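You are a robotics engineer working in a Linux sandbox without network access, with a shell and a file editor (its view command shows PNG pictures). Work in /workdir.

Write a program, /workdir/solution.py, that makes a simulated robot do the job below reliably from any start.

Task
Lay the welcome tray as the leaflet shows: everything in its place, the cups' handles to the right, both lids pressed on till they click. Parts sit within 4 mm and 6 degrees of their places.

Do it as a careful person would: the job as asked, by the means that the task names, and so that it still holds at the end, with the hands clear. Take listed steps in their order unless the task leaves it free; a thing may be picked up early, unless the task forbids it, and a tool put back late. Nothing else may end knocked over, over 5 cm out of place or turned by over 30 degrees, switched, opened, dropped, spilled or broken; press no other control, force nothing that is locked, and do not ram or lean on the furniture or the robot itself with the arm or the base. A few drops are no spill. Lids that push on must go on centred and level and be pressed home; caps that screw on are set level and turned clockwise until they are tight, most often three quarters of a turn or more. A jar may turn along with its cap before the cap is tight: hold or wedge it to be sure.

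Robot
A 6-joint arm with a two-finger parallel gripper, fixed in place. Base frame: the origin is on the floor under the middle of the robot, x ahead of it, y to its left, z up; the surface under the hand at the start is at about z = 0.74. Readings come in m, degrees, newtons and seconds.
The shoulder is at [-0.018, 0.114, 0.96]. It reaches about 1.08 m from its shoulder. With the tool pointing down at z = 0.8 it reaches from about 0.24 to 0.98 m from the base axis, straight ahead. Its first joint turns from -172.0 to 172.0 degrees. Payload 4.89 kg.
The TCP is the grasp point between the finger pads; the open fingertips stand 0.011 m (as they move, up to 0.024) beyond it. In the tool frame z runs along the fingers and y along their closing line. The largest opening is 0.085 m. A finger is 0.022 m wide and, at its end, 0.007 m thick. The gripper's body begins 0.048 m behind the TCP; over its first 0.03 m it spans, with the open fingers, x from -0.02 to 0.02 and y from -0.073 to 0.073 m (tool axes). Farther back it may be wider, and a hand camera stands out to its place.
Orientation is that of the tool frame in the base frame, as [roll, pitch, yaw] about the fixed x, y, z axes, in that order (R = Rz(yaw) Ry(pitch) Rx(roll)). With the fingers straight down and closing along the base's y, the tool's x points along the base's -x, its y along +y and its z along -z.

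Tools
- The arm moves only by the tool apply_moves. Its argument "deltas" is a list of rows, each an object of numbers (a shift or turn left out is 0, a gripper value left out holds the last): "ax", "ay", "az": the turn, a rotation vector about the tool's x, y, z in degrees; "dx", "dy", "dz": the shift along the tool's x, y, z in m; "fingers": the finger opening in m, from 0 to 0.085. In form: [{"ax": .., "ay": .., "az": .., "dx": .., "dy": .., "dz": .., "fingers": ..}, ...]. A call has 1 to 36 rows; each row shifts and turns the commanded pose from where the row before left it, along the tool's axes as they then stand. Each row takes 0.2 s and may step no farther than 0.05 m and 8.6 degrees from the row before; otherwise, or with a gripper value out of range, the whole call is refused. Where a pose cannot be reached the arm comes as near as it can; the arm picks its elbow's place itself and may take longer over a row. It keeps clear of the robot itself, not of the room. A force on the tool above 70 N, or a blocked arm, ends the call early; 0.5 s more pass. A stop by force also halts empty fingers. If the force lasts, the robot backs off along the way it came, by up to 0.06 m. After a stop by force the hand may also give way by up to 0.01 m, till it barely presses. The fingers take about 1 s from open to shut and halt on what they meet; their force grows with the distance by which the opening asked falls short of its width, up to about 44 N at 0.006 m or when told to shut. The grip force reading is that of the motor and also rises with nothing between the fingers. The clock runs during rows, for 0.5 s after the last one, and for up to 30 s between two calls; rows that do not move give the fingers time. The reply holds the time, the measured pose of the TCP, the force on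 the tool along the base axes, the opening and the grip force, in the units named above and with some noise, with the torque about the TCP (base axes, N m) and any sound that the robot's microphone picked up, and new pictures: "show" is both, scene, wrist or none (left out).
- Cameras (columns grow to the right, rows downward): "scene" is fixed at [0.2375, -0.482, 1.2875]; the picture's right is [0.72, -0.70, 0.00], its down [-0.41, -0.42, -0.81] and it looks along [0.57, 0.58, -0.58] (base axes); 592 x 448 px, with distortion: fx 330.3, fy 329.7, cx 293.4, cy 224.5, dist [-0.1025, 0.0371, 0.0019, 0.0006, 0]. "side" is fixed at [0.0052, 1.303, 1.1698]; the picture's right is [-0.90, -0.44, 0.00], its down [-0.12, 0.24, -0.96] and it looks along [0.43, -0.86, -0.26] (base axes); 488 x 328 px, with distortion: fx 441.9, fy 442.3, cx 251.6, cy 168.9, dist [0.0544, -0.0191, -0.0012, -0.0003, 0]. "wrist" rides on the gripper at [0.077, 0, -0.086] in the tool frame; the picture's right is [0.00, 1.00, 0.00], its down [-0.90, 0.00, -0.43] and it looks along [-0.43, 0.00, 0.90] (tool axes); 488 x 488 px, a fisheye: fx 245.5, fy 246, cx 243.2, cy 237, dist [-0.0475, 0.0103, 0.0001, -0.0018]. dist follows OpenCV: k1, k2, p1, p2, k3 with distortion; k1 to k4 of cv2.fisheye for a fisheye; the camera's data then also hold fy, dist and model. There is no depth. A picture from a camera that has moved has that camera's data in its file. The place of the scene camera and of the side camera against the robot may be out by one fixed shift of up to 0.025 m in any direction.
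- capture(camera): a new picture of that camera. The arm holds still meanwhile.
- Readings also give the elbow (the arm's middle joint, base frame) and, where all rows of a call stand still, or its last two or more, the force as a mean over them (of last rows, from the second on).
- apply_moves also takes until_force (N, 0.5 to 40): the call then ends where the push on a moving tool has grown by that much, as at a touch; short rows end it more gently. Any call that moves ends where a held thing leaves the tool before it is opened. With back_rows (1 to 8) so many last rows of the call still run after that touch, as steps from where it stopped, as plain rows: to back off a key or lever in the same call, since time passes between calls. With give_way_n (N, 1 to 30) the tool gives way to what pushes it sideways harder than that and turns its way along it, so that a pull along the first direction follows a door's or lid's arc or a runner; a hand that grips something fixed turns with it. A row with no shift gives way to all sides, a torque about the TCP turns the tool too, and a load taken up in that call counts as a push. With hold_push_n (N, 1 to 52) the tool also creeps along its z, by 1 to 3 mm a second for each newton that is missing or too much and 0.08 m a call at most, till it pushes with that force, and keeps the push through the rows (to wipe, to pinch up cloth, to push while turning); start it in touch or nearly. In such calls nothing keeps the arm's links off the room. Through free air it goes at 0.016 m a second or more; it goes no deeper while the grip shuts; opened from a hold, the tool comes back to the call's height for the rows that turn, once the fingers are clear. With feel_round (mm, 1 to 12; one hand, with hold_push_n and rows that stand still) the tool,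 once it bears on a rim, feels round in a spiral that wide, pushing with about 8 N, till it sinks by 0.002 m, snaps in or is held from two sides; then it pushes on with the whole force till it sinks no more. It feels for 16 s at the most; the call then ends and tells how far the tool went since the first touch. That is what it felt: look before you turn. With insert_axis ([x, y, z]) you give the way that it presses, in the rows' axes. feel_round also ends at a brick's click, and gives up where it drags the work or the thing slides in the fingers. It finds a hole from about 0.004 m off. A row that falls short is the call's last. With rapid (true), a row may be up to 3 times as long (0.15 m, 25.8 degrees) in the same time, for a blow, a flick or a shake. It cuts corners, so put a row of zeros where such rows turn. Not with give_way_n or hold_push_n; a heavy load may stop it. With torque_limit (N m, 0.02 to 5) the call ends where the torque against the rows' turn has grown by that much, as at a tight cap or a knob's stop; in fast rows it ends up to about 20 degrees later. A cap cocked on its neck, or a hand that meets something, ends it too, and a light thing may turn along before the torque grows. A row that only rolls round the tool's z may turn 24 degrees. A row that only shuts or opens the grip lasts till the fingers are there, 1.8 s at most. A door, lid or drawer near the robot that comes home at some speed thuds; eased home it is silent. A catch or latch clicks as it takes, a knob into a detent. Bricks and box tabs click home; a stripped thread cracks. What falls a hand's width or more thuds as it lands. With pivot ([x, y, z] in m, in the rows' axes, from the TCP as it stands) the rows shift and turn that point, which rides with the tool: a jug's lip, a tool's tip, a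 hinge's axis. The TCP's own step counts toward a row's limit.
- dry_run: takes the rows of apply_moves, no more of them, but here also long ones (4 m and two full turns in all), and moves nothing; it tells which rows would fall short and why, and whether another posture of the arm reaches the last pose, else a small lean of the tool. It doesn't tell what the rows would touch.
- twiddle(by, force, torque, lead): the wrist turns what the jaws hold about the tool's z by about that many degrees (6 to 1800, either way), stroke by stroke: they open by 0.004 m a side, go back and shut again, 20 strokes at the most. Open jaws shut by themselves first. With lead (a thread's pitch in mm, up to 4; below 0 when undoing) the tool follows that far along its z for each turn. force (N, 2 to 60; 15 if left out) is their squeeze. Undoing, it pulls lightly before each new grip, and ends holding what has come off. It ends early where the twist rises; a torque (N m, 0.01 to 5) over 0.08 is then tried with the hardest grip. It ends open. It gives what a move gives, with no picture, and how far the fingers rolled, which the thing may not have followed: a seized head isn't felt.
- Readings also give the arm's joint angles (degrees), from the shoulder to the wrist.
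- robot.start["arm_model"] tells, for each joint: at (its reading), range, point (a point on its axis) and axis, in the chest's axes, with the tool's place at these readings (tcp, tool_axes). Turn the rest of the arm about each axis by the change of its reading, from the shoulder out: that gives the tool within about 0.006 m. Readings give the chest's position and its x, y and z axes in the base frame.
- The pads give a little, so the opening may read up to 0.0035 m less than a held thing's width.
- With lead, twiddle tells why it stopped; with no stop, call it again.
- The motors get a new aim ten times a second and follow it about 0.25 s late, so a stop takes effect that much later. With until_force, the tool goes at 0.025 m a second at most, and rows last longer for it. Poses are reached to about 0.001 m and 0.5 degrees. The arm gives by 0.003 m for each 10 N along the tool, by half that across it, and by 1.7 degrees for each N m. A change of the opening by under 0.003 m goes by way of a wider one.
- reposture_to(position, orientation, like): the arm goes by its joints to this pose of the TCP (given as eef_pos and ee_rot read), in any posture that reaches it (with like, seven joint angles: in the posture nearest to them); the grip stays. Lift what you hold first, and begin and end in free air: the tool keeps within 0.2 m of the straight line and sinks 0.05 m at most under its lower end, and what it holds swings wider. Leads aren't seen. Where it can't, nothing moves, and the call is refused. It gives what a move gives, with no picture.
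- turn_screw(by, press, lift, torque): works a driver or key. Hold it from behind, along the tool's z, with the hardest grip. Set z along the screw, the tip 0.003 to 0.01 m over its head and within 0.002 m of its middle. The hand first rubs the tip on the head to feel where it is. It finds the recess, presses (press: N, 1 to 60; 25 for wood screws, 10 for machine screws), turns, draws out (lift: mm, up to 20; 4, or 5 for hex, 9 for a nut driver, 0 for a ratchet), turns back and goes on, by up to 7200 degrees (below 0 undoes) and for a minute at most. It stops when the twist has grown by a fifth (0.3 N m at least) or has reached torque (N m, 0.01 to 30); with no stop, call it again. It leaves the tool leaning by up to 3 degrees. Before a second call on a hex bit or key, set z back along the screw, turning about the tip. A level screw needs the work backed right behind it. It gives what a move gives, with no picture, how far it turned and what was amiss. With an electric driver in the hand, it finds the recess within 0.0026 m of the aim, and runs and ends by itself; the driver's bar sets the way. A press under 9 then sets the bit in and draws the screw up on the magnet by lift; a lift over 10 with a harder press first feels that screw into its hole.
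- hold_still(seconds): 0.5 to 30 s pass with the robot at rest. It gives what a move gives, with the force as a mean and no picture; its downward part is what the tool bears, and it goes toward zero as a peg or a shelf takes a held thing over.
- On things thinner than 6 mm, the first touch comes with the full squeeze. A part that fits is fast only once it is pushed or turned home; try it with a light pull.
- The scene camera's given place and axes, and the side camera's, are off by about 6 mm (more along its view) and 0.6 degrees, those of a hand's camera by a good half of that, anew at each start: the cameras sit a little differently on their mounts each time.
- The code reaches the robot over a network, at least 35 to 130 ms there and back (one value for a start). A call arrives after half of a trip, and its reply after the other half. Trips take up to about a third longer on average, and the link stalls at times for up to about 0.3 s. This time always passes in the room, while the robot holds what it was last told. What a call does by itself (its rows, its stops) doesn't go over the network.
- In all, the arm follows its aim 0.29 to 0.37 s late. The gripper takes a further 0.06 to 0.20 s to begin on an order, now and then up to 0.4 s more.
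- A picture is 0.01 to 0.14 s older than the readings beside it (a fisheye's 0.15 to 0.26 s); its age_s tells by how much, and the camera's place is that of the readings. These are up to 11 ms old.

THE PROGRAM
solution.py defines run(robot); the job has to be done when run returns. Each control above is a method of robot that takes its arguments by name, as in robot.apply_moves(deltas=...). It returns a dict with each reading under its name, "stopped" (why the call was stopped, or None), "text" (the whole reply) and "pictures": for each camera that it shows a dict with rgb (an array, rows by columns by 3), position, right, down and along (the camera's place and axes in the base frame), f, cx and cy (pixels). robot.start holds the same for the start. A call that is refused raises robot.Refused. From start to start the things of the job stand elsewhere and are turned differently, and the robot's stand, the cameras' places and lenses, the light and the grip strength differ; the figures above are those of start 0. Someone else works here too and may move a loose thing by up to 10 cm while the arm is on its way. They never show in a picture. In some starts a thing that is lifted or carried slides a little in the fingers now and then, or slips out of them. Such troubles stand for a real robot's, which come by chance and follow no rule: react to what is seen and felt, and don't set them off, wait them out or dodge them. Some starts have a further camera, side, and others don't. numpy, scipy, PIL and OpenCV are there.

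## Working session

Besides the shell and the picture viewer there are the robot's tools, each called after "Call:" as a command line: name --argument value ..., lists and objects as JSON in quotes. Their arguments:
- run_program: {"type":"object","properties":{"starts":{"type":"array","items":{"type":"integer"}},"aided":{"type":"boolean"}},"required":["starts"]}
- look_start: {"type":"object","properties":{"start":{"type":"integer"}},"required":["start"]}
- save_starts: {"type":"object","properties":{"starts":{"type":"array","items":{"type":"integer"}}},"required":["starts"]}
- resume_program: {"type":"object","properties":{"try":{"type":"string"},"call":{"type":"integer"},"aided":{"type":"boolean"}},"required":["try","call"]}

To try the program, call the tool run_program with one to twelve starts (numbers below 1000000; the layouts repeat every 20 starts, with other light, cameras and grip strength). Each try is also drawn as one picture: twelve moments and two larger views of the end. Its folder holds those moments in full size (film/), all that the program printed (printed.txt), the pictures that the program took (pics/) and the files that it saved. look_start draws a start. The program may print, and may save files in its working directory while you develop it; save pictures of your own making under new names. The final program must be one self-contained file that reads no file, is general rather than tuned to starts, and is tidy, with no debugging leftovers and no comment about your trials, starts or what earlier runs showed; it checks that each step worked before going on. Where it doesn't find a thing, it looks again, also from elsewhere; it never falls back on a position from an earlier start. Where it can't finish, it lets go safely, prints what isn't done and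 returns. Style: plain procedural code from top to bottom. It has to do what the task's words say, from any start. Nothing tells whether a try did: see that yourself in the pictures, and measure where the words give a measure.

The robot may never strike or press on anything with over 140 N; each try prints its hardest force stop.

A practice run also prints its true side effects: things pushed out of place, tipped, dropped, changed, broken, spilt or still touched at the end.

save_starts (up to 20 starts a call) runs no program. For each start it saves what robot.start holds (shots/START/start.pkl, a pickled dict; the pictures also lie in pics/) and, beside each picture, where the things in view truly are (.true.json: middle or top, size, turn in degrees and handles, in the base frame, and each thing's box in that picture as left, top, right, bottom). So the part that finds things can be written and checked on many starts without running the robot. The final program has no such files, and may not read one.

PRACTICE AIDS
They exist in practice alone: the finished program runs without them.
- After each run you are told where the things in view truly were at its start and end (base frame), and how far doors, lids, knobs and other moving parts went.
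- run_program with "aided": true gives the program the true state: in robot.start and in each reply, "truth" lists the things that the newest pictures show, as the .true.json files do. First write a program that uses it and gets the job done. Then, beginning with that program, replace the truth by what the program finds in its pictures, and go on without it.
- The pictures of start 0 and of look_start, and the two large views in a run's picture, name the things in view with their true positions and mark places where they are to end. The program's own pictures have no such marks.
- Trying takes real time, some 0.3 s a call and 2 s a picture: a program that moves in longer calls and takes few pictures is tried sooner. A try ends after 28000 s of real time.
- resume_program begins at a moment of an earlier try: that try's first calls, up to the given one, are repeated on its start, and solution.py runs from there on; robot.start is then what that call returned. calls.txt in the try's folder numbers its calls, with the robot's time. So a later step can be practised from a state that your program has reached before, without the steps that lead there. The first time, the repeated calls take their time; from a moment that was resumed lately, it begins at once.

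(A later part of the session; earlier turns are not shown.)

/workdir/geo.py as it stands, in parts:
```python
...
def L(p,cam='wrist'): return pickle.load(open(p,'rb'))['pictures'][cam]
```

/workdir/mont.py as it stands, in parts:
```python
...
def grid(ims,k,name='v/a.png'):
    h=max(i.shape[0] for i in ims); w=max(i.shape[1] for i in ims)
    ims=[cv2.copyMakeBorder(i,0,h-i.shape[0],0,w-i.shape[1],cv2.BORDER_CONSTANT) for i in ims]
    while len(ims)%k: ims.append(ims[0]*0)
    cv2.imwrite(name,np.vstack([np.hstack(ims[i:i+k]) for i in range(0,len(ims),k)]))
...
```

Call:
run_program --starts '[10,11,12,13,14,15,16,17,18,19]'

```text
start 10: the program ran to its end; ended at 43 s after 26 calls; force stops 0; side effects: none; picture: runs/009_start10/film.png
truly, at the start (base frame, m): walnut tray middle [0.624, 0.15, 0.753], turned -90.0 degrees; tea rack middle [0.669, 0.649, 0.758], turned 102.0 degrees; divider middle [0.569, 0.559, 0.771], turned -90.0 degrees; divider middle [0.569, 0.511, 0.771], turned -90.0 degrees; red tea pack middle [0.808, 0.6, 0.776], turned 163.0 degrees; green tea pack middle [0.528, 0.391, 0.776], turned -116.0 degrees; yellow tea pack middle [0.954, 0.465, 0.776], turned -93.0 degrees; brown coffee canister middle [0.721, -0.184, 0.77], turned -174.0 degrees; white sugar canister middle [0.487, -0.362, 0.77], turned 74.0 degrees; teal cup middle [0.82, -0.164, 0.776], turned 77.0 degrees; wood-handled spoon middle [0.532, -0.198, 0.754], turned -90.0 degrees; teal cup middle [0.587, -0.325, 0.776], turned 171.0 degrees; wood-handled spoon middle [0.532, -0.242, 0.754], turned -90.0 degrees; milk portion middle [0.813, 0.45, 0.754], turned -45.0 degrees; milk portion middle [0.668, 0.42, 0.754], turned -1.0 degrees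; milk portion middle [0.678, 0.507, 0.754], turned -91.0 degrees
truly, at the end (base frame, m): walnut tray middle [0.624, 0.15, 0.753], turned -90.0 degrees; tea rack middle [0.669, 0.649, 0.758], turned 102.0 degrees; divider middle [0.569, 0.559, 0.771], turned -90.0 degrees; divider middle [0.569, 0.511, 0.771], turned -90.0 degrees; red tea pack middle [0.808, 0.6, 0.776], turned 163.0 degrees; green tea pack middle [0.528, 0.391, 0.776], turned -116.0 degrees; yellow tea pack middle [0.954, 0.465, 0.776], turned -93.0 degrees; brown coffee canister middle [0.721, -0.184, 0.77], turned -174.0 degrees; white sugar canister middle [0.487, -0.362, 0.77], turned 74.0 degrees; teal cup middle [0.82, -0.164, 0.776], turned 77.0 degrees; wood-handled spoon middle [0.532, -0.198, 0.754], turned -90.0 degrees; teal cup middle [0.587, -0.325, 0.776], turned 171.0 degrees; wood-handled spoon middle [0.532, -0.242, 0.754], turned -90.0 degrees; milk portion middle [0.813, 0.45, 0.754], turned -45.0 degrees; milk portion middle [0.668, 0.42, 0.754], turned -1.0 degrees; milk portion middle [0.678, 0.507, 0.754], turned -91.0 degrees

start 11: the program ran to its end; ended at 45 s after 26 calls; force stops 0; side effects: none; picture: runs/009_start11/film.png
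truly, at the start (base frame, m): walnut tray middle [0.553, 0.074, 0.753], turned -100.0 degrees; tea rack middle [0.676, 0.595, 0.758], turned -5.0 degrees; divider middle [0.469, 0.459, 0.771], turned -90.0 degrees; divider middle [0.469, 0.411, 0.771], turned -90.0 degrees; red tea pack middle [0.617, 0.357, 0.776], turned -109.0 degrees; green tea pack middle [0.454, 0.557, 0.776], turned 78.0 degrees; yellow tea pack middle [0.401, 0.346, 0.776], turned -74.0 degrees; brown coffee canister middle [0.503, -0.48, 0.77], turned -109.0 degrees; white sugar canister middle [0.674, -0.186, 0.77], turned -94.0 degrees; teal cup middle [0.781, -0.238, 0.776], turned 152.0 degrees; wood-handled spoon middle [0.432, -0.298, 0.754], turned -90.0 degrees; teal cup middle [0.669, -0.395, 0.776], turned 163.0 degrees; wood-handled spoon middle [0.432, -0.342, 0.754], turned -90.0 degrees; milk portion middle [0.634, 0.47, 0.754], turned 139.0 degrees; milk portion middle [0.369, 0.484, 0.754], turned 25.0 degrees; milk portion middle [0.527, 0.509, 0.754], turned 64.0 degrees
truly, at the end (base frame, m): walnut tray middle [0.553, 0.074, 0.753], turned -100.0 degrees; tea rack middle [0.676, 0.595, 0.758], turned -5.0 degrees; divider middle [0.469, 0.459, 0.771], turned -90.0 degrees; divider middle [0.469, 0.411, 0.771], turned -90.0 degrees; red tea pack middle [0.617, 0.357, 0.776], turned -109.0 degrees; green tea pack middle [0.454, 0.557, 0.776], turned 78.0 degrees; yellow tea pack middle [0.401, 0.346, 0.776], turned -74.0 degrees; brown coffee canister middle [0.503, -0.48, 0.77], turned -109.0 degrees; white sugar canister middle [0.674, -0.186, 0.77], turned -94.0 degrees; teal cup middle [0.781, -0.238, 0.776], turned 152.0 degrees; wood-handled spoon middle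 [0.432, -0.298, 0.754], turned -90.0 degrees; teal cup middle [0.669, -0.395, 0.776], turned 163.0 degrees; wood-handled spoon middle [0.432, -0.342, 0.754], turned -90.0 degrees; milk portion middle [0.634, 0.47, 0.754], turned 139.0 degrees; milk portion middle [0.369, 0.484, 0.754], turned 25.0 degrees; milk portion middle [0.527, 0.509, 0.754], turned 64.0 degrees

start 12: the program ran to its end; ended at 43 s after 26 calls; force stops 0; side effects: none; picture: runs/009_start12/film.png
truly, at the start (base frame, m): walnut tray middle [0.619, 0.111, 0.753], turned -96.0 degrees; tea rack middle [0.608, 0.432, 0.758], turned -86.0 degrees; divider middle [0.519, 0.509, 0.771], turned -90.0 degrees; divider middle [0.519, 0.461, 0.771], turned -90.0 degrees; red tea pack middle [0.449, 0.482, 0.776], turned 180.0 degrees; green tea pack middle [0.717, 0.396, 0.776], turned -63.0 degrees; yellow tea pack middle [0.834, 0.496, 0.776], turned 154.0 degrees; brown coffee canister middle [0.821, -0.171, 0.77], turned 14.0 degrees; white sugar canister middle [0.474, -0.372, 0.77], turned 175.0 degrees; teal cup middle [0.666, -0.228, 0.776], turned -54.0 degrees; wood-handled spoon middle [0.482, -0.248, 0.754], turned -90.0 degrees; teal cup middle [0.639, -0.383, 0.776], turned 27.0 degrees; wood-handled spoon middle [0.482, -0.292, 0.754], turned -90.0 degrees; milk portion middle [0.722, 0.482, 0.754], turned 87.0 degrees; milk portion middle [0.406, 0.285, 0.754], turned -147.0 degrees; milk portion middle [0.439, 0.382, 0.754], turned 164.0 degrees
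truly, at the end (base frame, m): walnut tray middle [0.619, 0.111, 0.753], turned -96.0 degrees; tea rack middle [0.608, 0.432, 0.758], turned -86.0 degrees; divider middle [0.519, 0.509, 0.771], turned -90.0 degrees; divider middle [0.519, 0.461, 0.771], turned -90.0 degrees; red tea pack middle [0.449, 0.482, 0.776], turned 180.0 degrees; green tea pack middle [0.717, 0.396, 0.776], turned -63.0 degrees; yellow tea pack middle [0.834, 0.496, 0.776], turned 154.0 degrees; brown coffee canister middle [0.821, -0.171, 0.77], turned 14.0 degrees; white sugar canister middle [0.474, -0.372, 0.77], turned 175.0 degrees; teal cup middle [0.666, -0.228, 0.776], turned -54.0 degrees; wood-handled spoon middle [0.482, -0.248, 0.754], turned -90.0 degrees; teal cup middle [0.639, -0.383, 0.776], turned 27.0 degrees; wood-handled spoon middle [0.482, -0.292, 0.754], turned -90.0 degrees; milk portion middle [0.722, 0.482, 0.754], turned 87.0 degrees; milk portion middle [0.406, 0.285, 0.754], turned -147.0 degrees; milk portion middle [0.439, 0.382, 0.754], turned 164.0 degrees

start 13: the program ran to its end; ended at 44 s after 26 calls; force stops 0; side effects: none; picture: runs/009_start13/film.png
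truly, at the start (base frame, m): walnut tray middle [0.524, 0.05, 0.753], turned -90.0 degrees; tea rack middle [0.584, 0.424, 0.758], turned 88.0 degrees; divider middle [0.469, 0.459, 0.771], turned -90.0 degrees; divider middle [0.469, 0.411, 0.771], turned -90.0 degrees; red tea pack middle [0.41, 0.313, 0.776], turned -121.0 degrees; green tea pack middle [0.797, 0.209, 0.776], turned 114.0 degrees; yellow tea pack middle [0.782, 0.379, 0.776], turned -51.0 degrees; brown coffee canister middle [0.342, -0.093, 0.77], turned -10.0 degrees; white sugar canister middle [0.568, -0.28, 0.77], turned -87.0 degrees; teal cup middle [0.659, -0.259, 0.776], turned 113.0 degrees; wood-handled spoon middle [0.432, -0.298, 0.754], turned -90.0 degrees; teal cup middle [0.622, -0.407, 0.776], turned 2.0 degrees; wood-handled spoon middle [0.432, -0.342, 0.754], turned -90.0 degrees; milk portion middle [0.574, 0.589, 0.754], turned 140.0 degrees; milk portion middle [0.367, 0.459, 0.754], turned 153.0 degrees; milk portion middle [0.672, 0.467, 0.754], turned -167.0 degrees
truly, at the end (base frame, m): walnut tray middle [0.524, 0.05, 0.753], turned -90.0 degrees; tea rack middle [0.584, 0.424, 0.758], turned 88.0 degrees; divider middle [0.469, 0.459, 0.771], turned -90.0 degrees; divider middle [0.469, 0.411, 0.771], turned -90.0 degrees; red tea pack middle [0.41, 0.313, 0.776], turned -121.0 degrees; green tea pack middle [0.797, 0.209, 0.776], turned 114.0 degrees; yellow tea pack middle [0.782, 0.379, 0.776], turned -51.0 degrees; brown coffee canister middle [0.342, -0.093, 0.77], turned -10.0 degrees; white sugar canister middle [0.568, -0.28, 0.77], turned -87.0 degrees; teal cup middle [0.659, -0.259, 0.776], turned 113.0 degrees; wood-handled spoon middle [0.432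, -0.298, 0.754], turned -90.0 degrees; teal cup middle [0.622, -0.407, 0.776], turned 2.0 degrees; wood-handled spoon middle [0.432, -0.342, 0.754], turned -90.0 degrees; milk portion middle [0.574, 0.589, 0.754], turned 140.0 degrees; milk portion middle [0.367, 0.459, 0.754], turned 153.0 degrees; milk portion middle [0.672, 0.467, 0.754], turned -167.0 degrees

start 14: the program ran to its end; ended at 44 s after 26 calls; force stops 0; side effects: none; picture: runs/009_start14/film.png
truly, at the start (base frame, m): walnut tray middle [0.588, 0.14, 0.753], turned -94.0 degrees; tea rack middle [0.671, 0.434, 0.758], turned 174.0 degrees; divider middle [0.519, 0.559, 0.771], turned -90.0 degrees; divider middle [0.519, 0.511, 0.771], turned -90.0 degrees; red tea pack middle [0.716, 0.527, 0.776], turned -171.0 degrees; green tea pack middle [0.604, 0.586, 0.776], turned -36.0 degrees; yellow tea pack middle [0.646, 0.677, 0.776], turned -145.0 degrees; brown coffee canister middle [0.846, -0.142, 0.77], turned 172.0 degrees; white sugar canister middle [0.598, -0.125, 0.77], turned 178.0 degrees; teal cup middle [0.707, -0.138, 0.776], turned -70.0 degrees; wood-handled spoon middle [0.482, -0.198, 0.754], turned -90.0 degrees; teal cup middle [0.637, -0.291, 0.776], turned 58.0 degrees; wood-handled spoon middle [0.482, -0.242, 0.754], turned -90.0 degrees; milk portion middle [0.4, 0.112, 0.754], turned 4.0 degrees; milk portion middle [0.446, 0.604, 0.754], turned -103.0 degrees; milk portion middle [0.428, 0.481, 0.754], turned 34.0 degrees
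truly, at the end (base frame, m): walnut tray middle [0.588, 0.14, 0.753], turned -94.0 degrees; tea rack middle [0.671, 0.434, 0.758], turned 174.0 degrees; divider middle [0.519, 0.559, 0.771], turned -90.0 degrees; divider middle [0.519, 0.511, 0.771], turned -90.0 degrees; red tea pack middle [0.716, 0.527, 0.776], turned -171.0 degrees; green tea pack middle [0.604, 0.586, 0.776], turned -36.0 degrees; yellow tea pack middle [0.646, 0.677, 0.776], turned -145.0 degrees; brown coffee canister middle [0.846, -0.142, 0.77], turned 172.0 degrees; white sugar canister middle [0.598, -0.125, 0.77], turned 178.0 degrees; teal cup middle [0.707, -0.138, 0.776], turned -70.0 degrees; wood-handled spoon middle [0.482, -0.198, 0.754], turned -90.0 degrees; teal cup middle [0.637, -0.291, 0.776], turned 58.0 degrees; wood-handled spoon middle [0.482, -0.242, 0.754], turned -90.0 degrees; milk portion middle [0.4, 0.112, 0.754], turned 4.0 degrees; milk portion middle [0.446, 0.604, 0.754], turned -103.0 degrees; milk portion middle [0.428, 0.481, 0.754], turned 34.0 degrees

start 15: the program ran to its end; ended at 43 s after 26 calls; force stops 0; side effects: none; picture: runs/009_start15/film.png
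truly, at the start (base frame, m): walnut tray middle [0.572, 0.156, 0.753], turned 81.0 degrees; tea rack middle [0.624, 0.512, 0.758], turned -83.0 degrees; divider middle [0.519, 0.559, 0.771], turned -90.0 degrees; divider middle [0.519, 0.511, 0.771], turned -90.0 degrees; red tea pack middle [0.425, 0.453, 0.776], turned 69.0 degrees; green tea pack middle [0.516, 0.43, 0.776], turned 179.0 degrees; yellow tea pack middle [0.732, 0.452, 0.776], turned -146.0 degrees; brown coffee canister middle [0.632, -0.286, 0.77], turned -116.0 degrees; white sugar canister middle [0.676, -0.109, 0.77], turned 11.0 degrees; teal cup middle [0.769, -0.144, 0.776], turned -4.0 degrees; wood-handled spoon middle [0.482, -0.198, 0.754], turned -90.0 degrees; teal cup middle [0.761, -0.308, 0.776], turned -144.0 degrees; wood-handled spoon middle [0.482, -0.242, 0.754], turned -90.0 degrees; milk portion middle [0.834, 0.585, 0.754], turned -42.0 degrees; milk portion middle [0.548, 0.641, 0.754], turned 12.0 degrees; milk portion middle [0.434, 0.557, 0.754], turned 10.0 degrees
truly, at the end (base frame, m): walnut tray middle [0.572, 0.156, 0.753], turned 81.0 degrees; tea rack middle [0.624, 0.512, 0.758], turned -83.0 degrees; divider middle [0.519, 0.559, 0.771], turned -90.0 degrees; divider middle [0.519, 0.511, 0.771], turned -90.0 degrees; red tea pack middle [0.425, 0.453, 0.776], turned 69.0 degrees; green tea pack middle [0.516, 0.43, 0.776], turned 179.0 degrees; yellow tea pack middle [0.732, 0.452, 0.776], turned -146.0 degrees; brown coffee canister middle [0.632, -0.286, 0.77], turned -116.0 degrees; white sugar canister middle [0.676, -0.109, 0.77], turned 11.0 degrees; teal cup middle [0.769, -0.144, 0.776], turned -4.0 degrees; wood-handled spoon middle [0.482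, -0.198, 0.754], turned -90.0 degrees; teal cup middle [0.761, -0.308, 0.776], turned -144.0 degrees; wood-handled spoon middle [0.482, -0.242, 0.754], turned -90.0 degrees; milk portion middle [0.834, 0.585, 0.754], turned -42.0 degrees; milk portion middle [0.548, 0.641, 0.754], turned 12.0 degrees; milk portion middle [0.434, 0.557, 0.754], turned 10.0 degrees

start 16: the program ran to its end; ended at 44 s after 26 calls; force stops 0; side effects: none; picture: runs/009_start16/film.png
truly, at the start (base frame, m): walnut tray middle [0.603, 0.092, 0.753], turned -88.0 degrees; tea rack middle [0.655, 0.431, 0.758], turned 108.0 degrees; divider middle [0.519, 0.509, 0.771], turned -90.0 degrees; divider middle [0.519, 0.461, 0.771], turned -90.0 degrees; red tea pack middle [0.876, 0.426, 0.776], turned -155.0 degrees; green tea pack middle [0.786, 0.4, 0.776], turned 139.0 degrees; yellow tea pack middle [0.707, 0.589, 0.776], turned -35.0 degrees; brown coffee canister middle [0.791, -0.156, 0.77], turned 106.0 degrees; white sugar canister middle [0.47, -0.398, 0.77], turned -13.0 degrees; teal cup middle [0.612, -0.198, 0.776], turned -74.0 degrees; wood-handled spoon middle [0.482, -0.248, 0.754], turned -90.0 degrees; teal cup middle [0.656, -0.361, 0.776], turned -9.0 degrees; wood-handled spoon middle [0.482, -0.292, 0.754], turned -90.0 degrees; milk portion middle [0.407, 0.164, 0.754], turned -7.0 degrees; milk portion middle [0.463, 0.608, 0.754], turned 142.0 degrees; milk portion middle [0.541, 0.389, 0.754], turned -29.0 degrees
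truly, at the end (base frame, m): walnut tray middle [0.603, 0.092, 0.753], turned -88.0 degrees; tea rack middle [0.655, 0.431, 0.758], turned 108.0 degrees; divider middle [0.519, 0.509, 0.771], turned -90.0 degrees; divider middle [0.519, 0.461, 0.771], turned -90.0 degrees; red tea pack middle [0.876, 0.426, 0.776], turned -155.0 degrees; green tea pack middle [0.786, 0.4, 0.776], turned 139.0 degrees; yellow tea pack middle [0.707, 0.589, 0.776], turned -35.0 degrees; brown coffee canister middle [0.791, -0.156, 0.77], turned 106.0 degrees; white sugar canister middle [0.47, -0.398, 0.77], turned -13.0 degrees; teal cup middle [0.612, -0.198, 0.776], turned -74.0 degrees; wood-handled spoon middle [0.482, -0.248, 0.754], turned -90.0 degrees; teal cup middle [0.656, -0.361, 0.776], turned -9.0 degrees; wood-handled spoon middle [0.482, -0.292, 0.754], turned -90.0 degrees; milk portion middle [0.407, 0.164, 0.754], turned -7.0 degrees; milk portion middle [0.463, 0.608, 0.754], turned 142.0 degrees; milk portion middle [0.541, 0.389, 0.754], turned -29.0 degrees

start 17: the program ran to its end; ended at 44 s after 26 calls; force stops 0; side effects: none; picture: runs/009_start17/film.png
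truly, at the start (base frame, m): walnut tray middle [0.599, 0.093, 0.753], turned -87.0 degrees; tea rack middle [0.604, 0.596, 0.758], turned 57.0 degrees; divider middle [0.519, 0.459, 0.771], turned -90.0 degrees; divider middle [0.519, 0.411, 0.771], turned -90.0 degrees; red tea pack middle [0.662, 0.46, 0.776], turned 29.0 degrees; green tea pack middle [0.822, 0.368, 0.776], turned -6.0 degrees; yellow tea pack middle [0.831, 0.508, 0.776], turned -178.0 degrees; brown coffee canister middle [0.488, -0.418, 0.77], turned -103.0 degrees; white sugar canister middle [0.603, -0.256, 0.77], turned -83.0 degrees; teal cup middle [0.732, -0.199, 0.776], turned -114.0 degrees; wood-handled spoon middle [0.482, -0.298, 0.754], turned -90.0 degrees; teal cup middle [0.61, -0.404, 0.776], turned -3.0 degrees; wood-handled spoon middle [0.482, -0.342, 0.754], turned -90.0 degrees; milk portion middle [0.467, 0.356, 0.754], turned 41.0 degrees; milk portion middle [0.398, 0.294, 0.754], turned -132.0 degrees; milk portion middle [0.686, 0.392, 0.754], turned 160.0 degrees
truly, at the end (base frame, m): walnut tray middle [0.599, 0.093, 0.753], turned -87.0 degrees; tea rack middle [0.604, 0.596, 0.758], turned 57.0 degrees; divider middle [0.519, 0.459, 0.771], turned -90.0 degrees; divider middle [0.519, 0.411, 0.771], turned -90.0 degrees; red tea pack middle [0.662, 0.46, 0.776], turned 29.0 degrees; green tea pack middle [0.822, 0.368, 0.776], turned -6.0 degrees; yellow tea pack middle [0.831, 0.508, 0.776], turned -178.0 degrees; brown coffee canister middle [0.488, -0.418, 0.77], turned -103.0 degrees; white sugar canister middle [0.603, -0.256, 0.77], turned -83.0 degrees; teal cup middle [0.732, -0.199, 0.776], turned -114.0 degrees; wood-handled spoon middle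 [0.482, -0.298, 0.754], turned -90.0 degrees; teal cup middle [0.61, -0.404, 0.776], turned -3.0 degrees; wood-handled spoon middle [0.482, -0.342, 0.754], turned -90.0 degrees; milk portion middle [0.467, 0.356, 0.754], turned 41.0 degrees; milk portion middle [0.398, 0.294, 0.754], turned -132.0 degrees; milk portion middle [0.686, 0.392, 0.754], turned 160.0 degrees

start 18: the program ran to its end; ended at 46 s after 26 calls; force stops 0; side effects: none; picture: runs/009_start18/film.png
truly, at the start (base frame, m): walnut tray middle [0.628, 0.106, 0.753], turned 90.0 degrees; tea rack middle [0.717, 0.427, 0.758], turned -99.0 degrees; divider middle [0.619, 0.509, 0.771], turned -90.0 degrees; divider middle [0.619, 0.461, 0.771], turned -90.0 degrees; red tea pack middle [0.959, 0.463, 0.776], turned -56.0 degrees; green tea pack middle [0.855, 0.28, 0.776], turned -5.0 degrees; yellow tea pack middle [0.931, 0.384, 0.776], turned 13.0 degrees; brown coffee canister middle [0.647, -0.409, 0.77], turned -95.0 degrees; white sugar canister middle [0.967, -0.171, 0.77], turned 37.0 degrees; teal cup middle [0.825, -0.176, 0.776], turned -85.0 degrees; wood-handled spoon middle [0.582, -0.248, 0.754], turned -90.0 degrees; teal cup middle [0.802, -0.301, 0.776], turned 112.0 degrees; wood-handled spoon middle [0.582, -0.292, 0.754], turned -90.0 degrees; milk portion middle [0.68, 0.643, 0.754], turned 126.0 degrees; milk portion middle [0.628, 0.386, 0.754], turned 126.0 degrees; milk portion middle [0.819, 0.47, 0.754], turned 57.0 degrees
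truly, at the end (base frame, m): walnut tray middle [0.628, 0.106, 0.753], turned 90.0 degrees; tea rack middle [0.717, 0.427, 0.758], turned -99.0 degrees; divider middle [0.619, 0.509, 0.771], turned -90.0 degrees; divider middle [0.619, 0.461, 0.771], turned -90.0 degrees; red tea pack middle [0.959, 0.463, 0.776], turned -56.0 degrees; green tea pack middle [0.855, 0.28, 0.776], turned -5.0 degrees; yellow tea pack middle [0.931, 0.384, 0.776], turned 13.0 degrees; brown coffee canister middle [0.647, -0.409, 0.77], turned -95.0 degrees; white sugar canister middle [0.967, -0.171, 0.77], turned 37.0 degrees; teal cup middle [0.825, -0.176, 0.776], turned -85.0 degrees; wood-handled spoon middle [0.582, -0.248, 0.754], turned -90.0 degrees; teal cup middle [0.802, -0.301, 0.776], turned 112.0 degrees; wood-handled spoon middle [0.582, -0.292, 0.754], turned -90.0 degrees; milk portion middle [0.68, 0.643, 0.754], turned 126.0 degrees; milk portion middle [0.628, 0.386, 0.754], turned 126.0 degrees; milk portion middle [0.819, 0.47, 0.754], turned 57.0 degrees

start 19: the program ran to its end; ended at 44 s after 26 calls; force stops 0; side effects: none; picture: runs/009_start19/film.png
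truly, at the start (base frame, m): walnut tray middle [0.584, 0.108, 0.753], turned -87.0 degrees; tea rack middle [0.453, 0.616, 0.758], turned 170.0 degrees; divider middle [0.519, 0.509, 0.771], turned -90.0 degrees; divider middle [0.519, 0.461, 0.771], turned -90.0 degrees; red tea pack middle [0.668, 0.518, 0.776], turned -141.0 degrees; green tea pack middle [0.777, 0.376, 0.776], turned 165.0 degrees; yellow tea pack middle [0.593, 0.537, 0.776], turned -73.0 degrees; brown coffee canister middle [0.816, -0.276, 0.77], turned -35.0 degrees; white sugar canister middle [0.553, -0.347, 0.77], turned 87.0 degrees; teal cup middle [0.793, -0.179, 0.776], turned -5.0 degrees; wood-handled spoon middle [0.482, -0.248, 0.754], turned -90.0 degrees; teal cup middle [0.652, -0.186, 0.776], turned 99.0 degrees; wood-handled spoon middle [0.482, -0.292, 0.754], turned -90.0 degrees; milk portion middle [0.662, 0.362, 0.754], turned 172.0 degrees; milk portion middle [0.674, 0.432, 0.754], turned 48.0 degrees; milk portion middle [0.411, 0.348, 0.754], turned -169.0 degrees
truly, at the end (base frame, m): walnut tray middle [0.584, 0.108, 0.753], turned -87.0 degrees; tea rack middle [0.453, 0.616, 0.758], turned 170.0 degrees; divider middle [0.519, 0.509, 0.771], turned -90.0 degrees; divider middle [0.519, 0.461, 0.771], turned -90.0 degrees; red tea pack middle [0.668, 0.518, 0.776], turned -141.0 degrees; green tea pack middle [0.777, 0.376, 0.776], turned 165.0 degrees; yellow tea pack middle [0.593, 0.537, 0.776], turned -73.0 degrees; brown coffee canister middle [0.816, -0.276, 0.77], turned -35.0 degrees; white sugar canister middle [0.553, -0.347, 0.77], turned 87.0 degrees; teal cup middle [0.793, -0.179, 0.776], turned -5.0 degrees; wood-handled spoon middle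 [0.482, -0.248, 0.754], turned -90.0 degrees; teal cup middle [0.652, -0.186, 0.776], turned 99.0 degrees; wood-handled spoon middle [0.482, -0.292, 0.754], turned -90.0 degrees; milk portion middle [0.662, 0.362, 0.754], turned 172.0 degrees; milk portion middle [0.674, 0.432, 0.754], turned 48.0 degrees; milk portion middle [0.411, 0.348, 0.754], turned -169.0 degrees
```

```bash
cd /workdir
cat >> mont.py <<'EOF'
import json
def D(i): return f'/workdir/runs/{"008" if i<10 else "009"}_start{i}/'
def truth(i): return json.load(open(f'/workdir/shots/{i}/pics/000_scene.true.json'))['things']
EOF
python3 -c "
from mont import *
ims=[]
for i in range(20):
    im=L(D(i)+'s2.pkl')['rgb'][::-1,::-1,::-1]; ims.append(im[90:390,54:434])
grid(ims,5)
"
```

```text
(no output)
```

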